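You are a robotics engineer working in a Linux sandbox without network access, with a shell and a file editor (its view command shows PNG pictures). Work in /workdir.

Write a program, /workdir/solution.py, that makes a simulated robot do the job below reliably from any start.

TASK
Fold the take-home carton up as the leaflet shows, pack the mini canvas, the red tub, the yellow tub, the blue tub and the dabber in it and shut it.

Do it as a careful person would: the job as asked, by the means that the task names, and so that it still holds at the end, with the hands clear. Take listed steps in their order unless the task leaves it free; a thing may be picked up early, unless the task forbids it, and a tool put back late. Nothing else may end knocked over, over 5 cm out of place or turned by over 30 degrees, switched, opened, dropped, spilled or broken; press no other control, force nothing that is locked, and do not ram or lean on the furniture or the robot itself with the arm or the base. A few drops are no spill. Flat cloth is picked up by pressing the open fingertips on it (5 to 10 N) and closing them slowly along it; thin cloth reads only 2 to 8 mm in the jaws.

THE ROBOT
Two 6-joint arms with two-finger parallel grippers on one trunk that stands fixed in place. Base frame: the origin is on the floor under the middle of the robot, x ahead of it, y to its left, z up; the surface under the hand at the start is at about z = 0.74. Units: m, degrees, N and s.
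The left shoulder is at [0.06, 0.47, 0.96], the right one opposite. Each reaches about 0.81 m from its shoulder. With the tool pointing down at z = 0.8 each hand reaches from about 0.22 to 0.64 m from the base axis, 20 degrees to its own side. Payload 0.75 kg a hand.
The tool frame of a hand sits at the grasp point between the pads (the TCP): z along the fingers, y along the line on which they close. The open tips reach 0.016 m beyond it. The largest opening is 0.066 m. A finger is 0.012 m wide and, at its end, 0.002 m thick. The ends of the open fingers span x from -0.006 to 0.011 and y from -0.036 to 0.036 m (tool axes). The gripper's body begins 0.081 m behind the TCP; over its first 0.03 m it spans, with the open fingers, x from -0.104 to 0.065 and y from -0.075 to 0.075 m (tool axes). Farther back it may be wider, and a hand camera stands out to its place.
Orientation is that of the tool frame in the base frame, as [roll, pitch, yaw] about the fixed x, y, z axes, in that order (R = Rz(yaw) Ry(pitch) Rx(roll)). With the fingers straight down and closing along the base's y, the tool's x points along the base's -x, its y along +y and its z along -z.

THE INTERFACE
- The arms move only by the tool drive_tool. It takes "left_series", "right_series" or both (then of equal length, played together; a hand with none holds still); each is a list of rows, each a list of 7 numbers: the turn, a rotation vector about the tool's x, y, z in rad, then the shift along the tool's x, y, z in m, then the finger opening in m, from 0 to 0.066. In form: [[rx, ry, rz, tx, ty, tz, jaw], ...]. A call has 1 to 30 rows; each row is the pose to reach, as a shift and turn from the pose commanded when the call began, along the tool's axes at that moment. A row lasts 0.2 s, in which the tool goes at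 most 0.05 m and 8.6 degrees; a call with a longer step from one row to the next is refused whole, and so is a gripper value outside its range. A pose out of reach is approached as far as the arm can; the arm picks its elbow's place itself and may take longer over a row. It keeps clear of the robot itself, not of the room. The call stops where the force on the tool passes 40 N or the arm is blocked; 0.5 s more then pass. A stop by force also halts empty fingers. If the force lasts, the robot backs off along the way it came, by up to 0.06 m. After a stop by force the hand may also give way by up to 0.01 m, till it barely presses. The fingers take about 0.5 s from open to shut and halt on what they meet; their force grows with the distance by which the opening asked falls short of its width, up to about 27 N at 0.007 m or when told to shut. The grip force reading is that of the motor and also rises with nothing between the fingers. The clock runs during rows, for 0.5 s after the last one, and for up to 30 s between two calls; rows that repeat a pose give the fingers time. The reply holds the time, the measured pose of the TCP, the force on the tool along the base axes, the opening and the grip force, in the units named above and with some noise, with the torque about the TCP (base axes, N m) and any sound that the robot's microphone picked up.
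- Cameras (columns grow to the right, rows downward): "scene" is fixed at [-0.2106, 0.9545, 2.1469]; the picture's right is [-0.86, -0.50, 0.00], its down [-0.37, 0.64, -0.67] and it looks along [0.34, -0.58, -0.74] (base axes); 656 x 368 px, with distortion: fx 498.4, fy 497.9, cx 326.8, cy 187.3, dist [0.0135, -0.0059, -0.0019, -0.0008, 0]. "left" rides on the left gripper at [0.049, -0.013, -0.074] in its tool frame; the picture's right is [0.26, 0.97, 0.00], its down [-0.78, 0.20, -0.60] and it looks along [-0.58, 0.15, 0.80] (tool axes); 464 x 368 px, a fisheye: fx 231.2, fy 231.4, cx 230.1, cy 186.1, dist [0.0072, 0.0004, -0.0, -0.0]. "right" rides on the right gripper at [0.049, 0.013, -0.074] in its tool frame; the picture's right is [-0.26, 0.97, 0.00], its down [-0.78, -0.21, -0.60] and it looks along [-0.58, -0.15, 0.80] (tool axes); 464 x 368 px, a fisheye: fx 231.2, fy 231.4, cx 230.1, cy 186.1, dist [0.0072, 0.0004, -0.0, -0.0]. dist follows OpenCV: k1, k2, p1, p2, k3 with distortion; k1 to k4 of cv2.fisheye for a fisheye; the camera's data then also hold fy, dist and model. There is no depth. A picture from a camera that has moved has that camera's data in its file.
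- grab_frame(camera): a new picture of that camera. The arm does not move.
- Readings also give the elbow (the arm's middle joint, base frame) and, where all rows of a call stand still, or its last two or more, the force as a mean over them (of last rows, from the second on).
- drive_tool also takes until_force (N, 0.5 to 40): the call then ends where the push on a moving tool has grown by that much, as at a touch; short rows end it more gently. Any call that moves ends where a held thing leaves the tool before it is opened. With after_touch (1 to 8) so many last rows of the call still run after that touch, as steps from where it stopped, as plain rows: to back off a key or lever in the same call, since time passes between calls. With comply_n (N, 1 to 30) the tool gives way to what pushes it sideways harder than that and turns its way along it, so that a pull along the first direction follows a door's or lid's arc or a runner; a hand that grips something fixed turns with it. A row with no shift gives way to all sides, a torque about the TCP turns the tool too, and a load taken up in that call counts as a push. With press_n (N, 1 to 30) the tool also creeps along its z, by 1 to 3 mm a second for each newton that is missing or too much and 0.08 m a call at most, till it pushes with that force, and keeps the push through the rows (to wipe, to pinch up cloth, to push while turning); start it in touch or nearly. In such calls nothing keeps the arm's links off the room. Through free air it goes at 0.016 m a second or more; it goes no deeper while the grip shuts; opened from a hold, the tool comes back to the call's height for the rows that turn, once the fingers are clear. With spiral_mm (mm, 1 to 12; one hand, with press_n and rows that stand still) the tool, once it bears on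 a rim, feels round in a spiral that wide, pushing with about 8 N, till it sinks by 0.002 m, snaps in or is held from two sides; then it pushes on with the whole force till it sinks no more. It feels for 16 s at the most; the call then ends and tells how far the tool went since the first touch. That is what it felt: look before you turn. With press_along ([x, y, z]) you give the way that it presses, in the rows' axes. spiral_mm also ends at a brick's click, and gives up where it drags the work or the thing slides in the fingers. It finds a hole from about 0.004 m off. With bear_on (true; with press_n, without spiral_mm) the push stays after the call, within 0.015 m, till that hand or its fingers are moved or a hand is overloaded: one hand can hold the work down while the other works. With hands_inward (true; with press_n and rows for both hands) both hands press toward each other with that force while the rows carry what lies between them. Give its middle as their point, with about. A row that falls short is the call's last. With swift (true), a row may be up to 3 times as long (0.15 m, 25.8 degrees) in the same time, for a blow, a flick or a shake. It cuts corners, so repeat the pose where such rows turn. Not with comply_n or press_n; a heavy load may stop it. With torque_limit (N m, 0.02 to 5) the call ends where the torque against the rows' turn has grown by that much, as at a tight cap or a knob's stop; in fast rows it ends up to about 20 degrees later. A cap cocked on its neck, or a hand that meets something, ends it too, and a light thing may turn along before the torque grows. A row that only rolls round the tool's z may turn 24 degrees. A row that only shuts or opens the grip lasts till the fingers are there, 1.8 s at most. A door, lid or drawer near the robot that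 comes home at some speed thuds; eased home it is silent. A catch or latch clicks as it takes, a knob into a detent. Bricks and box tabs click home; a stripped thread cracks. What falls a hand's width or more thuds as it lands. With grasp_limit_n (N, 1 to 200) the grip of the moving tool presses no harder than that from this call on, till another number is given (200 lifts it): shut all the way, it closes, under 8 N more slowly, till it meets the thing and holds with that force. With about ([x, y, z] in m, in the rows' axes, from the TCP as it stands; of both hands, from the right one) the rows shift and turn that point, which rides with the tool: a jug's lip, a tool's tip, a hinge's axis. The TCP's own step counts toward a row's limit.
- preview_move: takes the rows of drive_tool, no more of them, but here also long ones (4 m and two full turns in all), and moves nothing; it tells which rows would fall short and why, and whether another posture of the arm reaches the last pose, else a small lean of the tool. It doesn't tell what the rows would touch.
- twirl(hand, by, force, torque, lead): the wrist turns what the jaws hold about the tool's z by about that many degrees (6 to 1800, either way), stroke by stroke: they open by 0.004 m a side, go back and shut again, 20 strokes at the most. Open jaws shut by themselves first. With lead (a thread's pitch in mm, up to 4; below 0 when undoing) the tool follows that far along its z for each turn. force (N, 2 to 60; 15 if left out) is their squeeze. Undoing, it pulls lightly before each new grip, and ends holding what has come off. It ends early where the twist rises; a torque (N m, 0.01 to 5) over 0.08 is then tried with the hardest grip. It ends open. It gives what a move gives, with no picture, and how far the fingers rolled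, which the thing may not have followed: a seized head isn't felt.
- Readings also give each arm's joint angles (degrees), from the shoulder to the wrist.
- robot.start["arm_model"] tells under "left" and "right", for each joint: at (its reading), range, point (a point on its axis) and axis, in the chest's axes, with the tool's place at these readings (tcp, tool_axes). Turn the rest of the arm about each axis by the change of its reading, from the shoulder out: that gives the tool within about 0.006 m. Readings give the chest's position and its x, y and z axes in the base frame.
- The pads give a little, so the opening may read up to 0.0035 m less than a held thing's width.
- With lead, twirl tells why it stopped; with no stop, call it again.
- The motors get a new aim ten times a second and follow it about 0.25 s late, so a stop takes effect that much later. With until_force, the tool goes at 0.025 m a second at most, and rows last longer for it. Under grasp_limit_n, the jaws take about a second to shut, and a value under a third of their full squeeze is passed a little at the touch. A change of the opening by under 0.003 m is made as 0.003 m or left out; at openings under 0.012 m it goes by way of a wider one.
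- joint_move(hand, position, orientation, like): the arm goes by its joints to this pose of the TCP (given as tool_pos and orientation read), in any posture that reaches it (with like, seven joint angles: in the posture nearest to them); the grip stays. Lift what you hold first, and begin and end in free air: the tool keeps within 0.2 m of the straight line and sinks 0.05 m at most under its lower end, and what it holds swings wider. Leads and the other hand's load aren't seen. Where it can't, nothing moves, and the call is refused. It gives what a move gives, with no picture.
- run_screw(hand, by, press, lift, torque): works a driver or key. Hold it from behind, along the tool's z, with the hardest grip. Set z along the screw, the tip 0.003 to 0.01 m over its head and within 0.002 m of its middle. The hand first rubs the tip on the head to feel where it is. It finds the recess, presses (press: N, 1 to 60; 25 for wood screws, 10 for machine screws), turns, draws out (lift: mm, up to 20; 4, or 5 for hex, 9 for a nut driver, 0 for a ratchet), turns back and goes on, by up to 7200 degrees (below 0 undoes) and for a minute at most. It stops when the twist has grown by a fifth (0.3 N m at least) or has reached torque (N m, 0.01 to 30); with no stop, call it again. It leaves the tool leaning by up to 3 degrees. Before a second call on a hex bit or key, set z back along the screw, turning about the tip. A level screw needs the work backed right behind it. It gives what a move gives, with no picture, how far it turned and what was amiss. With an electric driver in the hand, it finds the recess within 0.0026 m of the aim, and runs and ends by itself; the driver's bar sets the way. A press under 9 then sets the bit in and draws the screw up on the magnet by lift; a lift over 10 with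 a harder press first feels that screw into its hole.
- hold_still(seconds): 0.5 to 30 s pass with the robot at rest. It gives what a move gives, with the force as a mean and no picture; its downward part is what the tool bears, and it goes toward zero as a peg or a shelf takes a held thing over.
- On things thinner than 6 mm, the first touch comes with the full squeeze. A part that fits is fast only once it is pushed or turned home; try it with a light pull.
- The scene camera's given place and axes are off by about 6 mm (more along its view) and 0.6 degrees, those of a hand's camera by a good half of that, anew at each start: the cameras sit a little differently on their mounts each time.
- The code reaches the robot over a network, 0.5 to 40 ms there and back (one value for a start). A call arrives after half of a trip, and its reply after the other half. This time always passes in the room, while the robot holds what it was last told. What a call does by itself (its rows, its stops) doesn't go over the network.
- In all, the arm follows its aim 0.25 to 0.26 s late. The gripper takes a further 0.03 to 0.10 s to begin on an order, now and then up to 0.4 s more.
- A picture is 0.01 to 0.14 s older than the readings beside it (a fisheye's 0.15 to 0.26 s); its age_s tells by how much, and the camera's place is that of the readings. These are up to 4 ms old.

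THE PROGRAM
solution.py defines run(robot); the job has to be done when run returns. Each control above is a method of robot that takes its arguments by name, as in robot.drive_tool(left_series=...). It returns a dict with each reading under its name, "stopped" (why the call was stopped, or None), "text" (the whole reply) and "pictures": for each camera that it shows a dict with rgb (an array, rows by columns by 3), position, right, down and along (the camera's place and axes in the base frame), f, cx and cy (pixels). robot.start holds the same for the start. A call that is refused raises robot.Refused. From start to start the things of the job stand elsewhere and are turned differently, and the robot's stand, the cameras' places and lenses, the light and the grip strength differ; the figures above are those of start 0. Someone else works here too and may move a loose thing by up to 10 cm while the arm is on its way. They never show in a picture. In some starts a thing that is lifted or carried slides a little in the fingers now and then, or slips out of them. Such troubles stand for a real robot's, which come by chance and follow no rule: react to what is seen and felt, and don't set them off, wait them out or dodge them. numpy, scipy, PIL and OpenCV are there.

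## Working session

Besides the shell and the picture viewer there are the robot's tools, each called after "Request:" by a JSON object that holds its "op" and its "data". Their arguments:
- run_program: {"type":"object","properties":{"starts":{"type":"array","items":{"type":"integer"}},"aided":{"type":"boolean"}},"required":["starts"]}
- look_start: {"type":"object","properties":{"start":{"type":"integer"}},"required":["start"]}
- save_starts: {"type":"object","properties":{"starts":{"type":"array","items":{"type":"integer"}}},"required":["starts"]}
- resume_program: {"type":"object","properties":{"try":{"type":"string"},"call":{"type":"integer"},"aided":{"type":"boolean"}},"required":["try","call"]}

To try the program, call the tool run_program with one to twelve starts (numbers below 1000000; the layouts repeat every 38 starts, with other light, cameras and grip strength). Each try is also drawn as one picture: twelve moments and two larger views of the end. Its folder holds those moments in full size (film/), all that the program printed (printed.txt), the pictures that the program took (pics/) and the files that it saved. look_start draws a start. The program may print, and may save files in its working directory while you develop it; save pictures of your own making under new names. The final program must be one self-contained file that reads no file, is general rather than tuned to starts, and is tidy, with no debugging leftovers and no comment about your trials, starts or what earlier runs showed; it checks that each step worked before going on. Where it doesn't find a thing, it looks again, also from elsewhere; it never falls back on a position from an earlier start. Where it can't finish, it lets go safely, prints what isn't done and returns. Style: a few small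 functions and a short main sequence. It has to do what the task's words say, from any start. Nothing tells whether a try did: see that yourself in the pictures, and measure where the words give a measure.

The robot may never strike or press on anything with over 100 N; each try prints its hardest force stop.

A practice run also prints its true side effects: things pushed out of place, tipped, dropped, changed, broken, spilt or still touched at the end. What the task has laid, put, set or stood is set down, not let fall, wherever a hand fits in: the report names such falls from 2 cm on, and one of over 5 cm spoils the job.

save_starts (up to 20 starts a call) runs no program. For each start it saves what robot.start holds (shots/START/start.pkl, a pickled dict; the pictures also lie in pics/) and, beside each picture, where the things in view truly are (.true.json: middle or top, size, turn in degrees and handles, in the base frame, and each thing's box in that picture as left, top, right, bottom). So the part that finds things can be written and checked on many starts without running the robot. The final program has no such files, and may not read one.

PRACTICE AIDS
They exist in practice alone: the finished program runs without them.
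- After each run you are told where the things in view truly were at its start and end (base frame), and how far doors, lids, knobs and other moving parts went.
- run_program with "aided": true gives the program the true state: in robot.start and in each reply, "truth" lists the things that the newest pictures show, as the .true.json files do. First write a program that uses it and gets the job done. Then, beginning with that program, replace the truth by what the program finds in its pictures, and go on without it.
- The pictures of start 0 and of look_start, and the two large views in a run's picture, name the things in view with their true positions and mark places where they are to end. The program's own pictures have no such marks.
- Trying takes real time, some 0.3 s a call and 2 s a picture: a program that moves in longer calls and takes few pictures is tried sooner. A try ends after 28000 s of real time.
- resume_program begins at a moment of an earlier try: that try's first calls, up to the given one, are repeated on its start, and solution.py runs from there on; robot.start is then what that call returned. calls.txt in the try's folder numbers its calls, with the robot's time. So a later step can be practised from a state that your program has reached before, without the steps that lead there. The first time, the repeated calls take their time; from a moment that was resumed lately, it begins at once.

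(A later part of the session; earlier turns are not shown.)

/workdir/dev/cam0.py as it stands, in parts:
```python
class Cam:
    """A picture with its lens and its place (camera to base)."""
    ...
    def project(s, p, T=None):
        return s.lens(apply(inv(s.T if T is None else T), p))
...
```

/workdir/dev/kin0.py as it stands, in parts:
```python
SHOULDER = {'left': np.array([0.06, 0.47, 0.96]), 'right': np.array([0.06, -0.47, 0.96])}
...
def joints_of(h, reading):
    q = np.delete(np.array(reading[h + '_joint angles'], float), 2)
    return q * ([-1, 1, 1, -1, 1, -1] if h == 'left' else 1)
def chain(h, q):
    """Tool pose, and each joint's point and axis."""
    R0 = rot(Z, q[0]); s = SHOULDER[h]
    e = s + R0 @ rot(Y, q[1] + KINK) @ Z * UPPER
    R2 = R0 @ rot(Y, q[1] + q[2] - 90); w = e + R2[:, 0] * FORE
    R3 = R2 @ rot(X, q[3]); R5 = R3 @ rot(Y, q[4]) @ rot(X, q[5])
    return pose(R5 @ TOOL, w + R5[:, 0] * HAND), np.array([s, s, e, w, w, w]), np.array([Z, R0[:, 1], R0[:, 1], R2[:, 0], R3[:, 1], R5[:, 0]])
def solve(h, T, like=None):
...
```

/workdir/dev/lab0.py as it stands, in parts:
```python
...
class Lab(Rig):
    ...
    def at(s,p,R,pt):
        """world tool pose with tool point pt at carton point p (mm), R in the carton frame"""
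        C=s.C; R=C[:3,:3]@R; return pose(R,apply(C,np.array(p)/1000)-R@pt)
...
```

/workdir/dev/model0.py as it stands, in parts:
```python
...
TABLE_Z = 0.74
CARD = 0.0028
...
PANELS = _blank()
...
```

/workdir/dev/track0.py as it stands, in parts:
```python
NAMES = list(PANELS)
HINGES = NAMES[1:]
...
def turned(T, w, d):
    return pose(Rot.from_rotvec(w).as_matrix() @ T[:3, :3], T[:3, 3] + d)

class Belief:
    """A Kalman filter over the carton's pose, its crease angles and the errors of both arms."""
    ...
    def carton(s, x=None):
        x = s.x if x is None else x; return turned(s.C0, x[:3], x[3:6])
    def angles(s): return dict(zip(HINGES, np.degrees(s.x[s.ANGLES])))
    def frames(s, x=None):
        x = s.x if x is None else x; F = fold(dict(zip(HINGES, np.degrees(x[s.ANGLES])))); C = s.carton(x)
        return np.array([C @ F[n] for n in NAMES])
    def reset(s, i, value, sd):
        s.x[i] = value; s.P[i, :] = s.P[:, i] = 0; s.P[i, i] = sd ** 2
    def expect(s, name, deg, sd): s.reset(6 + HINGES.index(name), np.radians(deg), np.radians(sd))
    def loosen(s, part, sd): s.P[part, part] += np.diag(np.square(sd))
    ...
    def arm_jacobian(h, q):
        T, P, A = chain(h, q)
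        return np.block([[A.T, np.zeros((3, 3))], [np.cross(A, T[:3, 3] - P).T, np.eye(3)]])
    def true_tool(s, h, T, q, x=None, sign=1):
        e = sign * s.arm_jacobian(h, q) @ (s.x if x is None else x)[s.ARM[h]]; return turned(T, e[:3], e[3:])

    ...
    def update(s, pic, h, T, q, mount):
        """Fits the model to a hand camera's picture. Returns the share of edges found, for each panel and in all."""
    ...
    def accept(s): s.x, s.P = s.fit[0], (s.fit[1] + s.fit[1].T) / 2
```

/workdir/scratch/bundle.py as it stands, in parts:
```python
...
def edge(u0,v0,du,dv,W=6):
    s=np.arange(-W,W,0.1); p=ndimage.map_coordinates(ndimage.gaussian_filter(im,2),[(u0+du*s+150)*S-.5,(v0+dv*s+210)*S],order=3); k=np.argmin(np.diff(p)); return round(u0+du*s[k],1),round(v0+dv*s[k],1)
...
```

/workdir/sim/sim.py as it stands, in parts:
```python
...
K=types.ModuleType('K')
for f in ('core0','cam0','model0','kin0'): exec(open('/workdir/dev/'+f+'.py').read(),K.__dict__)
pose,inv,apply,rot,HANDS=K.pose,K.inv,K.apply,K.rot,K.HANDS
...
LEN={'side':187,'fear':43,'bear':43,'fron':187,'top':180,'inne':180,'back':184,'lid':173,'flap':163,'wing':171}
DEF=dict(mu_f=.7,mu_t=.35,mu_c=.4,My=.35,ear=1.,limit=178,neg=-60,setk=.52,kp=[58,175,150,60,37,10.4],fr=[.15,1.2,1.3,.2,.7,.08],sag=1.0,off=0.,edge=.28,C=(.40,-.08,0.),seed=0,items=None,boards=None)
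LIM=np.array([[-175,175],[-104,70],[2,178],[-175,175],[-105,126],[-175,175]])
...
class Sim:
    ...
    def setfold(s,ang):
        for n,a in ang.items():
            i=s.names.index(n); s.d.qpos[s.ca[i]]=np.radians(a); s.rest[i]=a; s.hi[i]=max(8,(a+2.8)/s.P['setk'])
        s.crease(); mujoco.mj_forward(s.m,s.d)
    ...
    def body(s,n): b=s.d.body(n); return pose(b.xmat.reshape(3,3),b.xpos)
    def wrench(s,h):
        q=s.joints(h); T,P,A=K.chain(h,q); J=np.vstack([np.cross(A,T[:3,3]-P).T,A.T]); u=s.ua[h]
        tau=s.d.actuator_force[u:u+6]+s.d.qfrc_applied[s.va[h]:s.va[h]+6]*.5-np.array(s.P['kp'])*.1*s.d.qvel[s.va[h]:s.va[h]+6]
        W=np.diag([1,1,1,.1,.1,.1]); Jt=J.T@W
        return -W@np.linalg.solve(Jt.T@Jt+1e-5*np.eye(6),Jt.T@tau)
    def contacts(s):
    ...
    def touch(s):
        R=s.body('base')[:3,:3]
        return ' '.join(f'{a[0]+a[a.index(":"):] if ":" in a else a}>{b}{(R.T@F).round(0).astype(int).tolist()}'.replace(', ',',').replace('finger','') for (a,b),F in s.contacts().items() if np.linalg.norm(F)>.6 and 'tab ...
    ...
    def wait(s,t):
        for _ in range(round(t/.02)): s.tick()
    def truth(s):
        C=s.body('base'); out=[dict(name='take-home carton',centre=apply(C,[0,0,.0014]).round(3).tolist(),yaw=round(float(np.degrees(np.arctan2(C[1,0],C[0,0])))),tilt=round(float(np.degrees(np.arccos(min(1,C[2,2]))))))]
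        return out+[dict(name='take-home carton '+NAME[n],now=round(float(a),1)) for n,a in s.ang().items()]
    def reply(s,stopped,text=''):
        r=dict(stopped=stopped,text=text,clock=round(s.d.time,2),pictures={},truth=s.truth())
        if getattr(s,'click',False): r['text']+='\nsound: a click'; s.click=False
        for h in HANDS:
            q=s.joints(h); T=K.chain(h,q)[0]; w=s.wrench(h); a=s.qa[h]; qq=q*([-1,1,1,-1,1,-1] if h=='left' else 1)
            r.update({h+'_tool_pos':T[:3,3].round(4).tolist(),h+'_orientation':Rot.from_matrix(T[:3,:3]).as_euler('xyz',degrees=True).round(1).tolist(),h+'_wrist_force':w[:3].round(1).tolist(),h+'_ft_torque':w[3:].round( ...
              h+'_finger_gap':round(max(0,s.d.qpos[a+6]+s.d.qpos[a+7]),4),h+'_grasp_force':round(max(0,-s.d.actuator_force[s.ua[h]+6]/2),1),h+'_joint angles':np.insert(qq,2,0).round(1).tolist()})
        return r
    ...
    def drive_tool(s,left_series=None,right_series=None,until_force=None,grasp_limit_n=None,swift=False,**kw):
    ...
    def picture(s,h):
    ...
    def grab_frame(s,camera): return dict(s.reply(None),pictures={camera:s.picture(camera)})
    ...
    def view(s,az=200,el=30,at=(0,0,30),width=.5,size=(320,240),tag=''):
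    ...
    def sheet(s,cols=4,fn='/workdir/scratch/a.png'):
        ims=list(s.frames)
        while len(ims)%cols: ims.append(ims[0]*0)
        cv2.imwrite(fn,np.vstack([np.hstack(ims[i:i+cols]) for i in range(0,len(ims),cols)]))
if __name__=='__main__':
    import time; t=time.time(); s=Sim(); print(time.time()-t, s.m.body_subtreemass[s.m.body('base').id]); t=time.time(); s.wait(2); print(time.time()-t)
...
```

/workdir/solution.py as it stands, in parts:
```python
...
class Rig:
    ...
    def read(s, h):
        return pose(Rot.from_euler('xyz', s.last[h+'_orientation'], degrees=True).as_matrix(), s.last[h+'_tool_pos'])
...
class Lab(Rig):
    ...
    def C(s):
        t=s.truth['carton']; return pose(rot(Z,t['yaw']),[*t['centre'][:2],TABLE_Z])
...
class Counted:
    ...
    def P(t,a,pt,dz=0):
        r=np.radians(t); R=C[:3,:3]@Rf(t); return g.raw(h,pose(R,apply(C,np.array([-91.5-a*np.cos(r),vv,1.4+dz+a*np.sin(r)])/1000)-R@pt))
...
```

```bash
cd /workdir; sed -i 's/fr=\[.15,1.2,1.3,.2,.7,.08\],sag=1.0/fr=[.2,2.6,1.3,.6,.25,.13],sag=.76/' sim/sim.py
cat > dev/geo1.py <<'E'
import time
import cv2
import numpy as np
from scipy.spatial import ConvexHull
from scipy.spatial.transform import Rotation as Rot

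HANDS = ('left', 'right')
def unit(v):
    v = np.asarray(v, float); return v / np.linalg.norm(v)
def rot(axis, deg): return Rot.from_rotvec(unit(axis) * np.radians(deg)).as_matrix()
def pose(R, p):
    T = np.eye(4); T[:3, :3] = R; T[:3, 3] = p; return T
def inv(T): return pose(T[:3, :3].T, -T[:3, :3].T @ T[:3, 3])
def apply(T, p): return np.asarray(p) @ T[:3, :3].T + T[:3, 3]
def aim(z, y):
    z = unit(z); y = unit(np.asarray(y, float) - z * np.dot(y, z)); return np.column_stack([np.cross(y, z), y, z])
def turn_between(A, B): return Rot.from_matrix(B[:3, :3] @ A[:3, :3].T).as_rotvec()
def sind(a): return np.sin(np.radians(a))
def cosd(a): return np.cos(np.radians(a))
E
cat > dev/rig1.py <<'E'
def finger_outline(gap):
    pts, tan = [], []
    for s in (-1, 1):
        d = np.linspace(2, 50, 20); pts.append(np.c_[-1.18 - .346 * d, s * (gap * 500 + .03 + .092 * d), 16 - d]); tan.append(np.tile([-.346 * s, .092, -s], (20, 1)))
        k = np.linspace(.2, .8, 6); pts.append(np.c_[-1.18 + 9.75 * k, s * (gap * 500 + .03) + 0 * k, 16 + 0 * k]); tan.append(np.tile([-s, 0, 0], (6, 1)))
        d = np.linspace(2, 35, 20); pts.append(np.c_[8.57 + .209 * d, s * (gap * 500 + 2.2 + .406 * d), 16 - d]); tan.append(np.tile([-.209 * s, -.406, s], (20, 1)))
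    return np.vstack(pts) / 1000, np.vstack(tan)
def fit_mount(c, M0, gap):
    p, t3 = finger_outline(gap); x = np.zeros(6); prior = np.array([.0035] * 3 + [.005] * 3)
    M = lambda x: pose(Rot.from_rotvec(x[3:]).as_matrix() @ M0[:3, :3], M0[:3, 3] + x[:3])
    for W in [25, 15, 8, 4, 3, 2]:
        uv = c.project(p, M(x)); t = c.project(p + t3 * 1e-4, M(x)) - uv; t /= np.linalg.norm(t, axis=1)[:, None]; n = -np.c_[t[:, 1], -t[:, 0]]
        g = cv2.GaussianBlur(np.minimum(c.rgb.max(2), 255 if W < 5 else 110).astype(np.float32), (0, 0), 0.7)
        s = np.arange(-W - 1, W + 1.01, .5); q = (uv[:, None] + n[:, None] * s[None, :, None]).astype(np.float32)
        pr = cv2.remap(g, q[..., 0], q[..., 1], cv2.INTER_LINEAR); e0 = np.clip(pr[:, 2:] - pr[:, :-2], 0, None); e = e0 * (pr[:, 1:-1] < 170); s = s[1:-1]
        j = (e * np.exp(-.5 * (s / W) ** 2)).argmax(1); w = (e0 * (abs(np.arange(len(s)) - j[:, None]) <= 3)) ** 2
        tgt = uv + n * ((w * s).sum(1) / (w.sum(1) + 1e-9))[:, None]; ok = e.max(1) > 5
        f = lambda x: ((c.project(p, M(x)) - tgt) * n).sum(1)
        for _ in range(6):
            r = f(x); J = np.stack([(f(x + 1e-5 * e) - r) / 1e-5 for e in np.eye(6)], 1)
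            sg = max(.5, W / 4); w = ok / (1 + (r / sg) ** 2) / sg ** 2
            x = x - np.linalg.solve(J.T @ (J * w[:, None]) + np.diag(prior ** -2), J.T @ (w * r) + x / prior ** 2)
    return M(x)

STIFFNESS = np.radians([58, 175, 150, 60, 37, 10])
FRICTION = np.array([.2, .85, .5, .6, .35, .75])
SAG = np.array([0, -.25, .1, 0, 0, 0])
OPEN = 0.066

def between(A, B, t):
    return turned(A, turn_between(A, B) * t, (B - A)[:3, 3] * t)

class Arm:
    """One arm's readings and commands."""
    def __init__(s, name, reply):
        s.name = name; s.take(reply)
        s.command = s.goal = s.read; s.aimed = s.q; s.slack = np.zeros(6); s.trim = np.zeros(6)
        s.jaw = OPEN; s.push = np.zeros(3)
    def take(s, r):
        h = s.name
        s.read = pose(Rot.from_euler('xyz', r[h + '_orientation'], degrees=True).as_matrix(), r[h + '_tool_pos'])
        s.q = joints_of(h, r); s.force = np.array(r[h + '_wrist_force']); s.gap = r[h + '_finger_gap']; s.grip = r[h + '_grasp_force']
    def order(s, T, push):
        """The pose to command so that the soft arm comes to T while it pushes with this force."""
        q = solve(s.name, T, s.aimed)[0]
        s.slack = np.clip(s.slack + (q - s.aimed) / 0.3, -1, 1); s.aimed = q; s.goal = T; s.push = push
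        J = Belief.arm_jacobian(s.name, q)[:, :6]
        e = J @ np.radians(s.slack * FRICTION + SAG + s.trim + J[3:].T @ push / STIFFNESS)
        return turned(T, e[:3], e[3:])

class Rig:
    def __init__(s, robot):
        s.robot = robot; s.arm = {h: Arm(h, robot.start) for h in HANDS}; s.last = robot.start; s.belief = None
        s.mount = {}
        for h, a in s.arm.items():
            cam = Cam(robot.start['pictures'][h]); s.mount[h] = fit_mount(cam, inv(a.read) @ cam.T, a.gap)
    def take(s, reply):
        s.last = reply
        for h, a in s.arm.items():
            q, F = a.q, a.force; a.take(reply); moved = abs(a.q - q).max(); load = np.linalg.norm(a.force - F) * (moved > 0.15)
            sd = np.radians(abs(a.q - q) * .006 + np.array([.05, .05, .07, .2, .2, .2]) * (min(moved / 3, 1) + load / 15))
            if s.belief: s.belief.loosen(Belief.ARM[h], [*sd, *[min(moved, 30) * 2e-5] * 3])
    def tool(s, h): return s.belief.true_tool(h, s.arm[h].read, s.arm[h].q)
    def wanted(s, h): return s.belief.true_tool(h, s.arm[h].goal, s.arm[h].aimed)
    def as_read(s, h, T, like):
        return s.belief.true_tool(h, T, solve(h, T, like)[0], sign=-1)
    def drive(s, plans, step=0.03, turn=7., **options):
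        """plans: for each hand a list of (true pose, opening, push), of equal lengths; passes through them in even rows."""
        knots = {h: [(s.arm[h].goal, s.arm[h].jaw, s.arm[h].push)] + [(s.as_read(h, T, s.arm[h].aimed), j, np.array(f, float)) for T, j, f in P] for h, P in plans.items()}
        rows = {h: [] for h in plans}
        for k in range(len(next(iter(plans.values())))):
            ends = {h: P[k:k + 2] for h, P in knots.items()}
            n = max(max(np.linalg.norm((b[0] - a[0])[:3, 3]) / step, np.degrees(np.linalg.norm(turn_between(a[0], b[0]))) / turn) for a, b in ends.values())
            n = max(1, int(np.ceil(n)))
            for t in np.arange(1, n + 1) / n:
                for h, (a, b) in ends.items():
                    rows[h].append((s.arm[h].order(between(a[0], b[0], t), a[2] + (b[2] - a[2]) * t), a[1] + (b[1] - a[1]) * t))
        return s.send(rows, **options)
    def send(s, rows, **options):
        limit = 3 if options.get('swift') else 1; even = {h: [] for h in rows}
        for k in range(len(next(iter(rows.values())))):
            ends = {h: (r[k - 1][0] if k else s.arm[h].command, *r[k]) for h, r in rows.items()}
            n = int(max(max(np.linalg.norm((b - a)[:3, 3]) / .049, np.linalg.norm(turn_between(a, b)) / .148) for a, b, _ in ends.values()) / limit) + 1
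            for h, (a, b, jaw) in ends.items(): even[h] += [(between(a, b, (i + 1) / n), jaw) for i in range(n)]
        for k in range(0, len(next(iter(even.values()))), 30):
            series = {}
            for h, r in even.items():
                a = s.arm[h]; local = [(inv(a.command) @ T, jaw) for T, jaw in r[k:k + 30]]
                series[h + '_series'] = [[float(v) for v in (*Rot.from_matrix(D[:3, :3]).as_rotvec(), *D[:3, 3], np.clip(jaw, 0, OPEN))] for D, jaw in local]
                a.command, a.jaw = r[k:k + 30][-1]
            s.take(s.robot.drive_tool(**series, **options))
            if s.last['stopped'] or 'out of reach' in s.last['text']:
                for h in rows:
                    a = s.arm[h]; a.command = a.goal = a.read; a.aimed = a.q; a.slack[:] = a.trim[:] = 0; a.push = np.zeros(3)
                return False
        return True
    def go(s, h, T=None, jaw=None, push=(0, 0, 0), **options):
        return s.drive({h: [(s.wanted(h) if T is None else T, s.arm[h].jaw if jaw is None else jaw, push)]}, **options)
    def swing(s, goals, jaws=None):
        """A quick move through free air, turning as the joints would."""
        plans = {}
        ends = {h: (s.wanted(h), T, s.arm[h].aimed, solve(h, T, s.arm[h].aimed)[0]) for h, T in goals.items()}
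        n = int(max(max(abs(q1 - q0).max() / 16, np.linalg.norm((B - A)[:3, 3]) / .06, np.linalg.norm(turn_between(A, B)) / .26) for A, B, q0, q1 in ends.values())) + 1
        for h, (A, B, q0, q1) in ends.items():
            s.arm[h].trim[:] = 0; jaw = (jaws or {}).get(h, s.arm[h].jaw)
            plans[h] = [(pose((chain(h, q0 + (q1 - q0) * t)[0] if t < 1 else B)[:3, :3], (A + (B - A) * t)[:3, 3]), jaw, (0, 0, 0)) for t in np.arange(1, n + 1) / n]
        return s.drive(plans, step=.1, turn=22, swift=True)
    def settle(s, goals, within=0.001, tries=2):
        """Brings hands that are in free air exactly to these poses."""
        for _ in range(tries):
            plans = {}
            for h, T in goals.items():
                a = s.arm[h]; now = s.tool(h)
                if np.linalg.norm(apply(T, TIP) - apply(now, TIP)) < within and np.linalg.norm(turn_between(now, T)) < 15 * within: continue
                J = Belief.arm_jacobian(h, a.q)[:, :6] * np.array([.1, .1, .1, 1, 1, 1])[:, None]
                short = np.degrees(np.linalg.solve(J.T @ J + 1e-4 * np.eye(6), J.T @ np.r_[.1 * turn_between(a.read, a.goal), (a.goal - a.read)[:3, 3]]))
                a.trim += np.clip(short, -2, 2); a.aimed = a.aimed - short; plans[h] = [(T, a.jaw, a.push)]
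            if not plans: return
            s.drive(plans)
    def look(s, h):
        time.sleep(0.25)
        reply = s.robot.grab_frame(camera=h); pic = reply['pictures'][h]; a = s.arm[h]
        if h + '_tool_pos' in reply: s.take(reply)
        share, found = s.belief.update(pic, h, a.read, a.q, s.mount[h])
        if found > 0.5: s.belief.accept()
        return pic, share, found

TIP = np.array([0.0037, 0, 0.016])
def tip(side=0, gap=0.): return TIP + [0, side * gap / 2, 0]
E
cat > dev/lab1.py <<'E'
import builtins, pickle
np.set_printoptions(suppress=True,linewidth=200)
SIM=globals().get('SIM')
if not SIM:
    _LOG=open('log.txt','w')
    def print(*a): builtins.print(*a,file=_LOG); _LOG.flush()
NICE={'left side':'sideL','right side':'sideR','left front ear':'fearL','right front ear':'fearR','left back ear':'bearL','right back ear':'bearR','front wall':'front','wall top':'top','inner wall':'inner','back wall':'back','lid':'lid','lid flap':'flap','left lid wing':'wingL','right lid wing':'wingR'}
class Lab(Rig):
    def __init__(s,robot):
        s.truth={}; s.log=[]; s.moves=[]; s.fresh=set(); super().__init__(robot); s.note(robot.start)
        t=s.truth['carton']; s.belief=Belief(pose(rot(Z,t['yaw']),[*t['centre'][:2],TABLE_Z])); s.aid()
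    def note(s,r):
        if r.get('truth'): s.fresh=set()
        for t in r.get('truth') or []:
            n=t['name'].replace('take-home ','').replace('carton ',''); n=NICE.get(n,n); s.truth[n]=t; s.fresh.add(n)
    def take(s,r):
        super().take(r); s.note(r)
        extra=[l for l in r['text'].split('\n') if l and not l.startswith(('left_','right_','clock','chest','stops so far','left joints','right joints'))]
        if extra or r['stopped']: print('   !!',r['stopped'],[e[:200] for e in extra])
    def aid(s,sd=1.):
        """Takes the carton's place and angles from the truth."""
        B=s.belief
        if 'carton' in s.fresh:
            t=s.truth['carton']; B.C0=pose(rot(Z,t['yaw']),[*t['centre'][:2],TABLE_Z]); k=np.radians(t['tilt']+.15)
            for i,d in enumerate([k,k,.006,.0005,.0005,k*.08]): B.reset(i,0,d)
        for n in HINGES:
            if n in s.fresh: B.expect(n,s.truth[n]['now'],sd)
    def see(s,h,tag='',aid=True):
        if aid and not SIM: s.note(s.robot.grab_frame(camera=h)) if False else None
        if aid: s.aid()
        before=pickle.dumps(s.belief); pic,share,found=s.look(h); a=s.arm[h]
        if aid and found>.5: pass
        if not SIM: s.log.append(dict(tag=tag,cam=h,pic=pic,read=a.read,q=a.q,mount=s.mount[h],truth={n:s.truth[n] for n in s.fresh},belief=before,n=s.robot.n)); pickle.dump(s.log,open('log.pkl','wb'))
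        J=Belief.arm_jacobian(h,a.q); e=J@s.belief.x[Belief.ARM[h]]
        msg=f' see {h} {tag} {found:.2f} err {np.degrees(e[:3]).round(1)} {(e[3:]*1000).round(1)}'
        if SIM: msg+=f' off by {((apply(inv(s.belief.carton())@s.tool(h),TIP)-apply(inv(SIM.body("base"))@SIM.body(h),TIP))*1000).round(1)}'
        print(msg)
    def snap(s,cam,tag=''):
        r=s.robot.grab_frame(camera=cam); s.note(r)
        if not SIM: s.log.append(dict(tag=tag,cam=cam,pic=r['pictures'][cam])); pickle.dump(s.log,open('log.pkl','wb'))
    def state(s,tag,*hands,view=None):
        t=s.truth['carton']; C=pose(rot(Z,t['yaw']),[*t['centre'][:2],TABLE_Z]); out=f"#{s.robot.n} {tag} t={s.last['clock']:.1f}"
        for h in hands:
            a=s.arm[h]; out+=f" | {h[0]} {(apply(inv(C)@s.tool(h),TIP)*1000).round(0)} e{(C[:3,:3].T@(a.read-a.goal)[:3,3]*1000).round(0)} F{(C[:3,:3].T@a.force).round(0)} gap {a.gap*1000:.1f}/{a.grip:.0f}"
        out+=' | '+' '.join(f"{n}={s.truth[n]['now']:.0f}" for n in HINGES if n in s.fresh and abs(s.truth[n]['now'])>1.6)+f" | {t['centre']} {t['yaw']} {t['tilt']}"
        print(out.replace('. ',' ').replace('.]',']').replace('  ',' ').replace('[ ','['))
        if SIM:
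            print('      ',SIM.touch(),*[f'q{h[0]}{s.arm[h].q.round(0).astype(int).tolist()}' for h in hands if abs(s.arm[h].q[4])<15 or s.arm[h].q[1]>64 or abs(s.arm[h].q[[3,5]]).max()>165],SIM.hits or ''); SIM.hits={}
            if view is not False: SIM.view(**{**VIEW,**(view or {})},tag=tag)
VIEW=dict(az=-100,el=15,width=.45)
class Counted:
    """Counts calls and keeps the rig's state before each, for resuming."""
    def __init__(s,robot,n=0): s._r=robot; s.n=n; s.start=robot.start; s.Refused=robot.Refused; s.rig=None; s.states={}
    def keep(s):
        if s.rig: s.states[s.n]=pickle.dumps(_plain(s.rig))
    def save(s): pickle.dump(s.states,open('states.pkl','wb'))
    def __getattr__(s,name):
        def call(**kw):
            s.n+=1; return getattr(s._r,name)(**kw)
        return call
def _plain(g):
    d={k:v for k,v in g.__dict__.items() if k not in('robot','log','arm','belief','last')}
    d['last']={k:v for k,v in g.last.items() if k!='pictures'}; d['arm']={h:a.__dict__ for h,a in g.arm.items()}
    d['belief']={k:v for k,v in g.belief.__dict__.items() if k not in('debug','fit')}
    return d
Belief.__reduce__=lambda s:(dict,([(k,v) for k,v in s.__dict__.items() if k not in('debug','fit')],))
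def _revive(cls,d): o=cls.__new__(cls); o.__dict__.update(d); return o
def mark(g,tag):
    g.robot.keep(); print(f'== mark {g.robot.n} {tag}')
    if not SIM: g.robot.save()
def run(robot):
    st=globals().get('RESUME'); r=Counted(robot,st[0] if st else 0)
    if st and st[1]:
        d=pickle.loads(st[1]); g=_revive(Lab,d); g.arm={h:_revive(Arm,a) for h,a in d['arm'].items()}; g.belief=_revive(Belief,d['belief']); g.robot=r; g.log=[]
    elif st:
        g=Lab.__new__(Lab); g.truth={}; g.log=[]; g.fresh=set(); g.robot=r; g.arm={h:Arm(h,robot.start) for h in HANDS}; g.last=robot.start; g.mount={h:np.array(m) for h,m in st[2].items()}
        g.note(r.grab_frame(camera='scene')); g.belief=Belief(np.eye(4)); g.aid()
    else: g=Lab(r)
    r.rig=g
    try: main(g)
    except Exception:
        import traceback; print(traceback.format_exc())
    mark(g,'end'); return g
E
cat > sim/go.py <<'E'
"""python3 sim/go.py file.py ['kw=..'] : runs main() of dev/file in the local model"""
import sys,time as _t; sys.path.insert(0,'/workdir/sim')
from sim import *
PARTS=('geo1','cam0','model0','kin0','track0','rig1')
def load(files,**kw):
    ns={}; fold=kw.pop('fold',None); opts=kw.pop('opts',{})
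    s=Sim(**kw)
    if fold: s.setfold(fold); s.wait(.1)
    s.start=s.reply(None); s.start['pictures']={h:s.picture(h) for h in HANDS}; ns['SIM']=s; ns['OPT']=opts
    for f in [*PARTS,'lab1',*files]:
        fn='/workdir/dev/'+f.replace('.py','')+'.py'; exec(compile(open(fn).read(),fn,'exec'),ns)
    class T:
        sleep=staticmethod(s.wait)
    ns['time']=T
    return s,ns
if __name__=='__main__':
    kw=eval('dict(%s)'%(sys.argv[2] if len(sys.argv)>2 else '')); cols=kw.pop('cols',4); t=_t.time()
    s,ns=load(sys.argv[1].split(','),**kw); ns['run'](s)
    if s.frames: s.sheet(cols)
    print('wall',round(_t.time()-t,1),'peak',round(s.peak))
E
cat > b.sh <<'E'
#!/bin/bash
cd /workdir/dev; cat geo1.py cam0.py model0.py kin0.py track0.py rig1.py lab1.py "$@" > ../solution.py; echo 'OPT={}' >> ../solution.py; python3 -m py_compile ../solution.py
E
cat > dev/p1.py <<'E'
def crease(g,name,along):
    """Frame on the crease, on the parent's inner face: x outward, z up from the parent."""
    parent,h,a,_=PANELS[name]; o=np.cross(Z,a)
    return g.belief.frames()[NAMES.index(parent)]@pose(np.column_stack([o,np.cross(Z,o),Z]),h+abs(a)*along+[0,0,CARD/2])
def fork(H,side,tilt,inner,gap,lean=0.):
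    """Hand astride a crease: the inner fingertip at (x, z) mm; side is the outer finger's side; tilt tips the hand inward."""
    R=rot(Y,-tilt)@rot(X,lean)@aim(-Z,side*X)
    low=np.array([.0037-.0049*np.sign(R[2,0])*(abs(lean)>3),-side*gap/2,.016])
    return H@pose(R,np.array([inner[0],0,inner[1]])/1000-R@low)
def best_side(h,f): return min((1,-1),key=lambda s:abs(solve(h,f(s))[0][[3,5]]).max())
def up(T,d): return pose(T[:3,:3],T[:3,3]+[0,0,d/1000])
E
cat > dev/f1.py <<'E'
def main(g):
    h='right'; n='sideL'; v=-.02; lean=OPT.get('lean',0); N=OPT.get('N',12)
    H=crease(g,n,v); sd=best_side(h,lambda s:fork(H,s,0,(-6,0),OPEN,lean))
    g.swing({h:fork(H,sd,3,(-8,50),OPEN,lean)},{h:OPEN}); g.see(h); H=crease(g,n,v)
    T=fork(H,sd,3,(-6,6),OPEN,lean); g.go(h,T); g.settle({h:T}); g.see(h); H=crease(g,n,v); g.state('hover',h)
    g.go(h,fork(H,sd,5,(-5,0),.05,lean),.05,(0,0,-N)); g.state('down',h)
    for tilt,gap in((8,.038),(15,.028),(25,.015),(30,0),(40,0),(48,0)):
        g.go(h,fork(H,sd,tilt,(-3,0),max(gap,.003),lean),gap,(0,0,-N)); g.state(f'tilt {tilt}',h)
    g.go(h,fork(H,sd,0,(-3,5),.003,lean),0); g.go(h,fork(H,sd,0,(-12,15),.05,lean),.05); g.state('free',h)
E
python3 sim/go.py p1,f1 "fold={'sideL':39.5},C=(.478,-.098,-7),edge=.35,off=1"
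```

```text
 see right  0.97 err [-0.1 -1.5  1.2] [ 3.   2.1 -2. ] off by [-0.1 -0.2 -0.6]
 see right  0.96 err [-0.2 -1.5  1.3] [ 2.7  2.2 -2.1] off by [-0.1  0.  -0.4]
#6 hover t=4.7 | r [-118 -22  9] e[1 -2 -1] F[-2 -4 1] gap 66.0/0 | sideL=39 | [0.478, -0.098, 0.741] -7 0
        
#7 down t=5.4 | r [-116 -22  5] e[-4 -1 0] F[-11 -13 17] gap 49.5/0 | sideL=39 | [0.478, -0.098, 0.742] -7 0
       r:m>base[3,2,-13] 
#8 tilt 8 t=6.1 | r [-110 -21  6] e[-5 -1 0] F[-12 -14 17] gap 38.3/1 | sideL=44 | [0.476, -0.098, 0.742] -7 0
       r:p>sideL[3,1,-2] r:m>base[0,1,-11] r:m>sideL[-1,0,0] 
#9 tilt 15 t=7.0 | r [-109 -22  11] e[-4 1 5] F[-13 -15 20] gap 30.5/10 | sideL=57 | [0.481, -0.096, 0.742] -7 0
       r:p>sideL[12,2,-9] r:m>sideL[-8,1,-7] 
#10 tilt 25 t=7.9 | r [-104 -21  22] e[2 4 16] F[-15 -16 25] gap 20.3/20 | sideL=74 | [0.489, -0.094, 0.742] -7 0
       r:p>sideL[19,1,-20] r:m>sideL[-17,1,-1] 
   !! force []
#11 tilt 30 t=8.6 | r [-82 -20 29] e[0 0 0] F[13 12 2] gap 2.8/27 | sideL=109 | [0.476, -0.091, 0.742] -7 0
       r:p>sideL[29,0,-3] r:m>sideL[-29,0,1] 
   !! None ['right hand out of reach: row 3 joint 1 at its end [ 37.  70.  45.  27.  98. -49.]']
#12 tilt 40 t=9.7 | r [-79 -19 26] e[0 0 0] F[19 18 -2] gap 2.5/27 | sideL=117 | [0.477, -0.091, 0.742] -7 0
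       r:p>sideL[41,1,3] r:m>sideL[-35,0,-5] 
   !! None ['right hand out of reach: row 2 joint 1 at its end [ 36.  71.  40.  30. 102. -48.]']
#13 tilt 48 t=10.5 | r [-78 -19 24] e[0 0 0] F[21 20 -3] gap 2.8/27 | sideL=120 | [0.477, -0.092, 0.742] -7 0
       r:p>sideL[23,0,-16] r:m>sideL[-23,0,14] 
   !! force []
   !! force []
#15 free t=11.9 | r [-93 -19 30] e[0 0 0] F[-18 -18  4] gap 12.1/8 | sideL=94 | [0.495, -0.092, 0.743] -7 1
       r:p>sideL[7,-1,-4] r:m>sideL[-7,1,4] 
== mark 15 end
wall 4.0 peak 50
```

View /workdir/scratch/a.png

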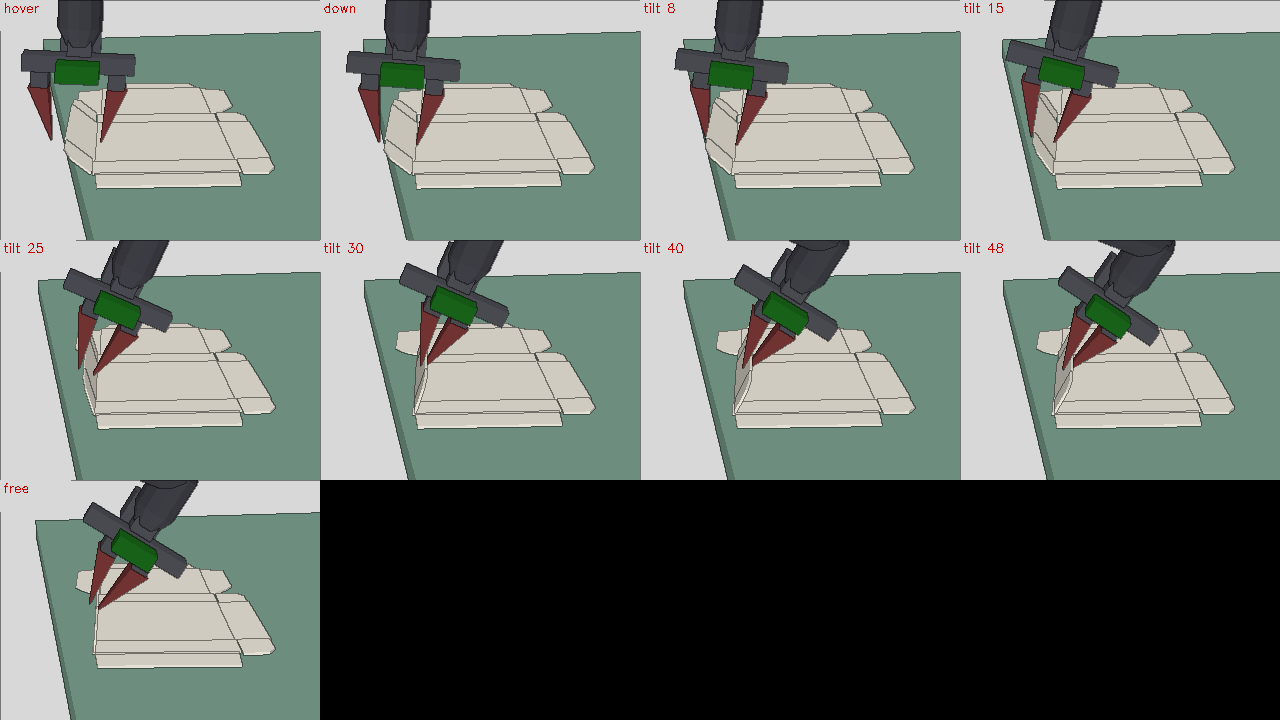

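```bash
cd /workdir; cat >> dev/p1.py <<'E'
def other(h): return 'left' if h=='right' else 'right'
def hook(H,side,tilt,at,gap,lean=0.,along=0.):
    """Hand astride a crease, placed by the inner edge of its outer fingertip at (x, z) mm."""
    R=rot(Y,-tilt)@rot(X,lean)@aim(-Z,side*X)
    low=np.array([.0037-.0049*np.sign(R[2,0])*(abs(lean)>3),side*gap/2,.016])
    return H@pose(R,np.array([at[0],along,at[1]])/1000-R@low)
def show(g,tag,*a,**k): g.state(tag,*a,**k)
def two_handed(g,n,h,v,L,lean,hlean,tilt=-12,N=25,S=14,d=62,hv=20,top=175,first=True):
    """lean: the tool points this far toward +v"""
    k=other(h); H=crease(g,n,v/1000); sy=np.sign(H[:3,1]@g.belief.carton()[:3,1]); lean*=sy; hlean*=sy; hv*=sy
    sd=best_side(h,lambda s:hook(H,s,tilt,(L,0),OPEN,lean)); hs=best_side(k,lambda s:hook(H,s,0,(-d,0),0,hlean))
    hold=lambda z:hook(H,hs,0,(-d,z),0,hlean,hv); P=lambda at,gap=OPEN,t=tilt:hook(H,sd,t,at,gap,lean)
    W=lambda fx,fz:H[:3,:3]@[fx,0,fz]
    g.swing({h:P((L+8,60)),k:hold(60)},{h:OPEN,k:0}); g.see(h); g.see(k); H=crease(g,n,v/1000)
    G={h:P((L+6,5)),k:hold(8)}; g.drive({a:[(T,g.arm[a].jaw,(0,0,0))] for a,T in G.items()}); g.settle(G); g.see(h); g.see(k); H=crease(g,n,v/1000); show(g,'hover',h,k)
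    def step(seq,**kw): return g.drive({h:[(T,j,W(*f)) for T,j,f in seq],k:[(hold(0),0,W(-f[0],-N)) for T,j,f in seq]},**kw)
    step([(P((L+5,-2)),OPEN,(0,-3))]); show(g,'down',h,k)
    if first:
        step([(P((L,-2)),OPEN,(-S/2,-2)),(P((L,-2)),OPEN,(-S,0))]); show(g,'edge',h,k)
        for A in((4,8),(14,20),(28,36)):
            step([(P((L*cosd(a),L*sind(a)-2)),OPEN,(-S*cosd(a)-7*sind(a)*min(1,a/8),-S*sind(a)+7*cosd(a)*min(1,a/8))) for a in A]); show(g,f'lift {A[-1]}',h,k)
        step([(P((L+6,8)),OPEN,(0,0)),(P((L+6,-1)),OPEN,(0,-1))]); g.see(h); g.see(k); H=crease(g,n,v/1000); show(g,'set',h,k)
    a0=g.belief.angles()[n]
    if a0<6: return
    e=min(10,L*sind(a0)); seq=[]
    for a in [a0,*np.arange(15*(a0//15+1),top+15,15)]:
        a=min(a,top); b=min(a,90+tilt); at=np.array([L*cosd(a)-e*cosd(a if a>b else 90+tilt)+3*sind(a),L*sind(a)-e*sind(a if a>b else 90+tilt)-1.4-3*cosd(a)])
        gap=np.interp(a,[45,90],[OPEN,.025]); r=np.interp(a,[30,70,110,150],[10,3,-2,0]); f=8*min(1,(a-a0)/10)
        seq.append((a,(P(at,gap,np.interp(a,[90,150],[tilt,0])),gap,(-r*cosd(a)-f*sind(a),-r*sind(a)+f*cosd(a)))))
    for i in range(0,len(seq),3):
        step([x[1] for x in seq[i:i+3]]); show(g,f'push {seq[i:i+3][-1][0]:.0f}',h,k)
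    step([(P((-15,60),.025),.025,(0,0)),(P((20,75),.025),.025,(0,0))]); g.go(k,hold(10)); g.see(h); show(g,'free',h,k)
E
cat > dev/f2.py <<'E'
def main(g):
    two_handed(g,OPT.get('n','sideL'),'right',-20,48.5,30,-42,S=OPT.get('S',14))
E
python3 sim/go.py p1,f2 "C=(.40,-.06,0),off=1"
```

```text
 see right  0.97 err [-0.2 -1.3  1.3] [ 0.8  2.6 -0.8] off by [ 0.2 -0.1 -0.5]
 see left  0.97 err [ 0.2 -0.7  0. ] [ 1.9  0.4 -1.8] off by [ 0.3 -0.9 -0.4]
 see right  0.95 err [-0.7 -0.9  1.3] [-0.6  1.2 -1.9] off by [0.2 0.2 0.2]
 see left  0.94 err [ 0.2 -0.7 -0. ] [ 1.8  0.5 -1.8] off by [ 0.2 -1.1 -0.4]
#8 hover t=5.7 | r [-115 -17  16] e[-0 -1 -1] F[4 2 14] gap 66.0/0 | l [-29 -4 14] e[0 0 -1] F[-3 3 3] gap 0.0/17 | | [0.4, -0.06, 0.741] 0 0
        qr[56, 27, 124, 104, 8, 42] 
#9 down t=6.6 | r [-117 -17  6] e[-1 -3 -4] F[2 -1 18] gap 66.0/0 | l [-31 -2  6] e[1 -0 -0] F[-13 18 38] gap 0.0/17 | | [0.402, -0.062, 0.742] 0 0
       l:p>base[3,-5,-10] l:m>base[3,-5,-21] qr[56, 29, 123, 111, 8, 35] 
   !! force []
#10 edge t=7.2 | r [-115 -13  8] e[0 0 0] F[10 8 11] gap 66.0/0 | l [-32 -1  6] e[0 0 0] F[2 -2 -0] gap 0.0/17 | | [0.403, -0.063, 0.741] 0 0
        qr[56, 29, 123, 111, 8, 36] 
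   !! force []
#11 lift 8 t=8.5 | r [-110 -16  10] e[0 0 0] F[7 5 14] gap 66.0/0 | l [-42 -2  6] e[0 0 0] F[6 -8 -2] gap 0.0/17 | | [0.41, -0.067, 0.741] 0 0
        qr[54, 28, 122, 105, 8, 41] 
   !! force []
#12 lift 20 t=9.7 | r [-93 -4 20] e[0 0 0] F[7 7 17] gap 66.0/0 | l [-32  5  6] e[0 0 0] F[6 -7 -1] gap 0.0/17 | | [0.4, -0.076, 0.741] 0 0
        qr[54, 27, 122, 96, 7, 50] 
#13 lift 36 t=11.0 | r [-25 -10 38] e[53 -22 -0] F[-5 -7 -20] gap 66.0/0 | l [-39  6  6] e[-26 -20 -0] F[2 15 31] gap 0.0/16 | | [0.382, -0.09, 0.741] -1 0
       l:p>base[-1,-2,-4] l:m>base[-6,-5,-27] qr[49, 25, 120, 72, 6, 73] 
 see right  0.90 err [-0.9 -0.9  1.2] [-0.8  0.4 -2.8] off by [ 0.3 -0.2 -0.1]
 see left  0.91 err [ 0.2 -0.8 -0.1] [ 2.   0.4 -2.1] off by [ 0.3 -1.7 -0.3]
#16 set t=12.8 | r [-98  6 10] e[-1 -4 0] F[4 -2 27] gap 65.8/0 | l [-38  6  6] e[-26 -18  0] F[6 -18 20] gap 0.0/16 | sideL=-3 | [0.382, -0.088, 0.742] -1 0
       l:p>base[2,2,-10] l:m>base[1,2,-14] r:m>sideL[1,6,-11] qr[56, 28, 124, 111, 8, 35] 
== mark 16 end
wall 8.1 peak 44
```

View /workdir/scratch/a.png

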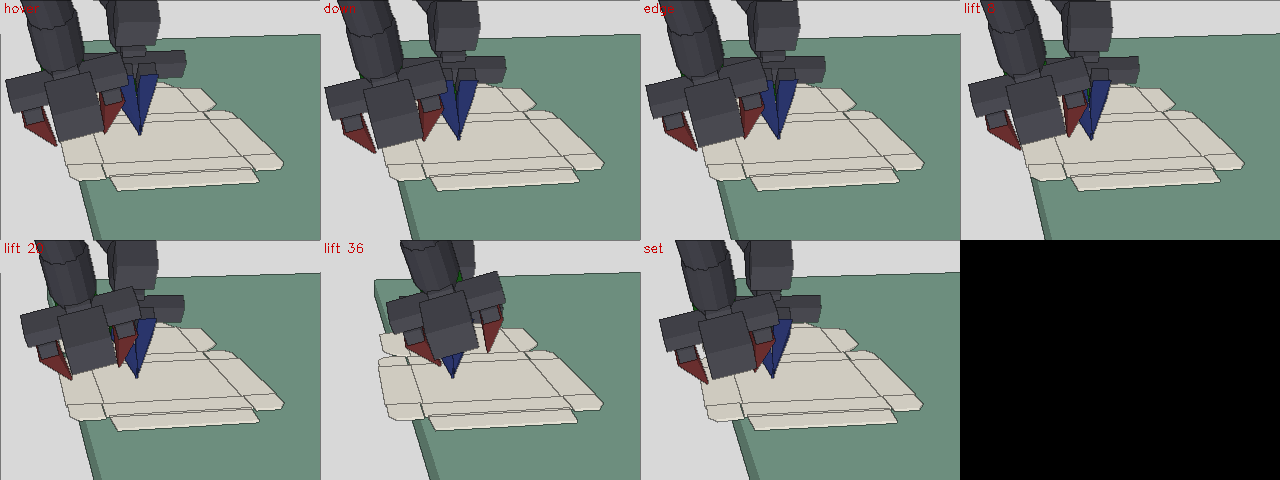

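```bash
cd /workdir; python3 - <<'E'
s=open('/workdir/sim/sim.py').read()
s=s.replace("""        W=np.diag([1,1,1,.1,.1,.1]); Jt=J.T@W
        return -W@np.linalg.solve(Jt.T@Jt+1e-5*np.eye(6),Jt.T@tau)""","""        W=np.diag([1,1,1,.02,.02,.02]); Jt=J.T@W
        return -W@np.linalg.solve(Jt.T@Jt+2e-3*np.eye(6),Jt.T@tau)""")
open('/workdir/sim/sim.py','w').write(s)
E
cat > dev/p2.py <<'E'
def pry(g,h,n,v,L,lean=0,N=20,S=14,top=50,d=9,pre=-3.0,log=True,look=False):
    """One hand: a fingertip on the parent, the other on the cut edge."""
    H=crease(g,n,v/1000); lean*=np.sign(H[:3,1]@(H[:3,3]-SHOULDER[h]))
    sd=best_side(h,lambda s:fork(H,s,20,(-d,0),OPEN,lean)); a=g.arm[h]
    F=lambda t,z,gap,dd=d:fork(H,sd,t,(-dd,z),gap,lean)
    g.swing({h:F(pre,45,OPEN)},{h:OPEN}); g.see(h,'high'); H=crease(g,n,v/1000)
    dd=(66-L)/2+3
    T=F(pre,7,OPEN,dd); g.go(h,T); g.settle({h:T}); g.see(h,'low'); H=crease(g,n,v/1000)
    T=F(pre,5,OPEN,dd); g.settle({h:T},tries=1); g.state('hover',h)
    g.go(h,F(pre,0,OPEN,dd),push=(0,0,-6)); g.state('down',h)
    gap=(dd+L)/1000
    g.drive({h:[(F(pre+.7,0,gap,dd),gap-.001,(0,0,-N))]*2}); g.state('pressed',h)
    if look: g.see(h,'pressed'); T=inv(g.belief.carton())@g.tool(h); print('  tips',(apply(T,tip(-sd,a.gap))*1000).round(1),(apply(T,tip(sd,a.gap))*1000).round(1))
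    gap=a.gap; jaw=gap-.007
    g.drive({h:[(F(pre+1.2,0,gap,dd),jaw,(0,0,-N))]*2},grasp_limit_n=S); g.state('squeezed',h)
    gap=a.gap; dd=gap*1000-L
    for A in ((2,4),(7,10),(15,20),(27,34),(42,top)) if log else [(2,4,7,10,15,20,27,34,42,top)]:
        seq=[]
        for th in A:
            x,z=dd+L*cosd(th),L*sind(th); w=np.hypot(x,z)/1000
            seq.append((F(pre+1.2+np.degrees(np.arctan2(z,x)),0,w,dd),jaw+w-gap,(0,0,-N+min(th,7))))
        g.drive({h:seq}); g.state(f'roll {th}',h)
    g.go(h,F(20,4,OPEN,dd),OPEN,grasp_limit_n=200); g.state('free',h)
def squeeze(g,h,n,v,L,lean=0,top=140,log=True):
    H=crease(g,n,v/1000); lean*=np.sign(H[:3,1]@(H[:3,3]-SHOULDER[h])); a=g.arm[h]
    sd=best_side(h,lambda s:fork(H,s,20,(-5,0),OPEN,lean)); F=lambda t,at,gap:fork(H,sd,t,at,gap,lean)
    T=F(0,(-8,8),OPEN); g.go(h,T,OPEN); g.settle({h:T},.002,1); g.see(h,'astride'); H=crease(g,n,v/1000); th=g.belief.angles()[n]
    gap=(L*cosd(th)+8)/1000; e=L*sind(th)
    g.go(h,F(0,(-4,0),gap),gap,(0,0,-6)); g.state('down',h)
    seq=[]
    for t in np.linspace(0,1,6)[1:]:
        w=L*cosd(th)*(1-t); phi=np.degrees(np.arctan2(e,w)); tau=(top-90)*min(1,t*1.2)*.5; r=L-np.hypot(e,w); A=phi+tau
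        seq.append((F(tau,(r*cosd(A)-3,r*sind(A)-1),w/1000+.003),w/1000,(0,0,-6)))
    for tau in ((top-90)*.75,top-90): A=90+tau; seq.append((F(tau,(r*cosd(A)-2,r*sind(A)-2),.003),0,(0,0,-4)))
    for x in ([[x] for x in seq] if log else [seq]): g.drive({h:x}); g.state('squeeze',h)
    return H,sd,F,r
E
cat > dev/f3.py <<'E'
def main(g):
    n=OPT.get('n','sideL'); lean=OPT.get('lean',0); v=OPT.get('v',-30)
    pry(g,'right',n,v,48.5,lean,S=OPT.get('S',14),N=OPT.get('N',20),look=True)
    H,sd,F,r=squeeze(g,'right',n,v,48.5,lean)
    g.go('right',F(-10,(r*cosd(80)-3,r),.003),0); g.go('right',F(-10,(-12,r+10),.04),.04); g.state('free','right')
E
python3 sim/go.py p1,p2,f3 "C=(.40,-.06,0),off=1,edge=.22,cols=5"
```

```text
 see right high 0.97 err [ 0.2 -1.4  1.4] [ 2.7  3.6 -1.1] off by [ 0.2  0.1 -0.3]
 see right low 0.96 err [ 0.1 -1.3  1.5] [ 2.4  3.6 -1.2] off by [ 0.1  0.2 -0.2]
#5 hover t=4.1 | r [-113 -31  6] e[-0 -0 -0] F[0 0 5] gap 66.0/0 | | [0.4, -0.06, 0.741] 0 0
        
#6 down t=4.8 | r [-114 -32  1] e[-1 -2 1] F[-1 -2 13] gap 66.0/0 | | [0.4, -0.06, 0.741] 0 0
       r:p>table[0,1,-14] 
#7 pressed t=5.7 | r [-115 -32  2] e[-5 -1 0] F[-5 -7 30] gap 58.9/0 | | [0.4, -0.06, 0.742] 0 0
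       r:m>base[4,3,-24] 
 see right pressed 0.96 err [ 0.1 -1.2  1.5] [ 2.3  3.5 -1.3] off by [ 0.1  0.2 -0.1]
  tips [-85.7 -31.8   2.7] [-144.6  -31.8    0.8]
#9 squeezed t=6.8 | r [-114 -32  2] e[-4 -1 0] F[-4 -6 29] gap 53.2/5 | | [0.401, -0.06, 0.742] 0 0
       r:p>sideL[6,0,1] r:m>base[-3,3,-24] 
#10 roll 4 t=7.7 | r [-113 -32  4] e[1 -1 -0] F[-2 -5 23] gap 51.7/0 | | [0.401, -0.06, 0.742] 0 0
       r:m>base[1,2,-17] 
#11 roll 10 t=8.6 | r [-113 -32  6] e[1 -1 0] F[-2 -5 20] gap 51.5/0 | | [0.401, -0.06, 0.742] 0 0
       r:m>base[1,2,-14] 
#12 roll 20 t=9.5 | r [-112 -31  11] e[1 -1 0] F[-2 -5 19] gap 51.1/0 | | [0.401, -0.06, 0.742] 0 0
       r:m>base[1,1,-14] 
#13 roll 34 t=10.4 | r [-109 -31  16] e[1 -1 1] F[-2 -4 19] gap 50.2/0 | | [0.401, -0.06, 0.742] 0 0
       r:m>base[0,1,-14] 
#14 roll 50 t=11.7 | r [-104 -31  22] e[2 -1 1] F[-2 -4 18] gap 49.1/0 | | [0.401, -0.06, 0.742] 0 0
       r:m>base[0,1,-14] 
#15 free t=13.0 | r [-120 -30  18] e[-1 0 0] F[2 5 -7] gap 66.0/0 | | [0.401, -0.06, 0.741] 0 0
        
 see right astride 0.96 err [ 0.  -1.3  1.3] [ 2.5  3.2 -1.4] off by [ 0.1  0.2 -0.1]
#18 down t=15.1 | r [-119 -31  3] e[-3 -1 -0] F[-3 -3 13] gap 56.2/0 | | [0.401, -0.06, 0.742] 0 0
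       r:m>base[2,1,-9] 
#19 squeeze t=15.8 | r [-113 -31  5] e[3 -1 -0] F[-1 -4 12] gap 38.8/0 | | [0.398, -0.06, 0.742] 0 0
       r:m>sideL[-1,0,-6] 
#20 squeeze t=16.5 | r [-111 -33  6] e[4 -2 -3] F[-1 -4 9] gap 29.2/0 | | [0.394, -0.061, 0.741] -1 0
       r:m>sideL[-1,0,-4] 
#21 squeeze t=17.2 | r [-114 -37  6] e[-1 -4 -8] F[-2 -4 6] gap 19.4/0 | | [0.389, -0.061, 0.741] -2 0
        
#22 squeeze t=17.9 | r [-114 -36  12] e[-1 -4 -9] F[-2 -4 5] gap 9.7/0 | | [0.386, -0.062, 0.741] -2 0
        
#23 squeeze t=19.0 | r [-53 -34 36] e[0 -4 -10] F[-3 -3 5] gap 0.0/17 | | [0.386, -0.062, 0.741] -2 0
        
#24 squeeze t=19.9 | r [-45 -32 32] e[1 -2 -8] F[-2 -3 4] gap 0.0/17 | | [0.386, -0.062, 0.741] -2 0
        
   !! None ['right hand out of reach: row 2 joint 1 at its end [ 40.  71.  38.  33. 110. -48.]']
#25 squeeze t=20.7 | r [-48 -32 27] e[0 0 0] F[2 3 -5] gap 0.0/17 | | [0.386, -0.062, 0.741] -2 0
        
#27 free t=23.5 | r [-82 -32 62] e[1 -1 4] F[3 5 -8] gap 40.0/0 | | [0.386, -0.062, 0.741] -2 0
        
== mark 27 end
wall 8.0 peak 31
```

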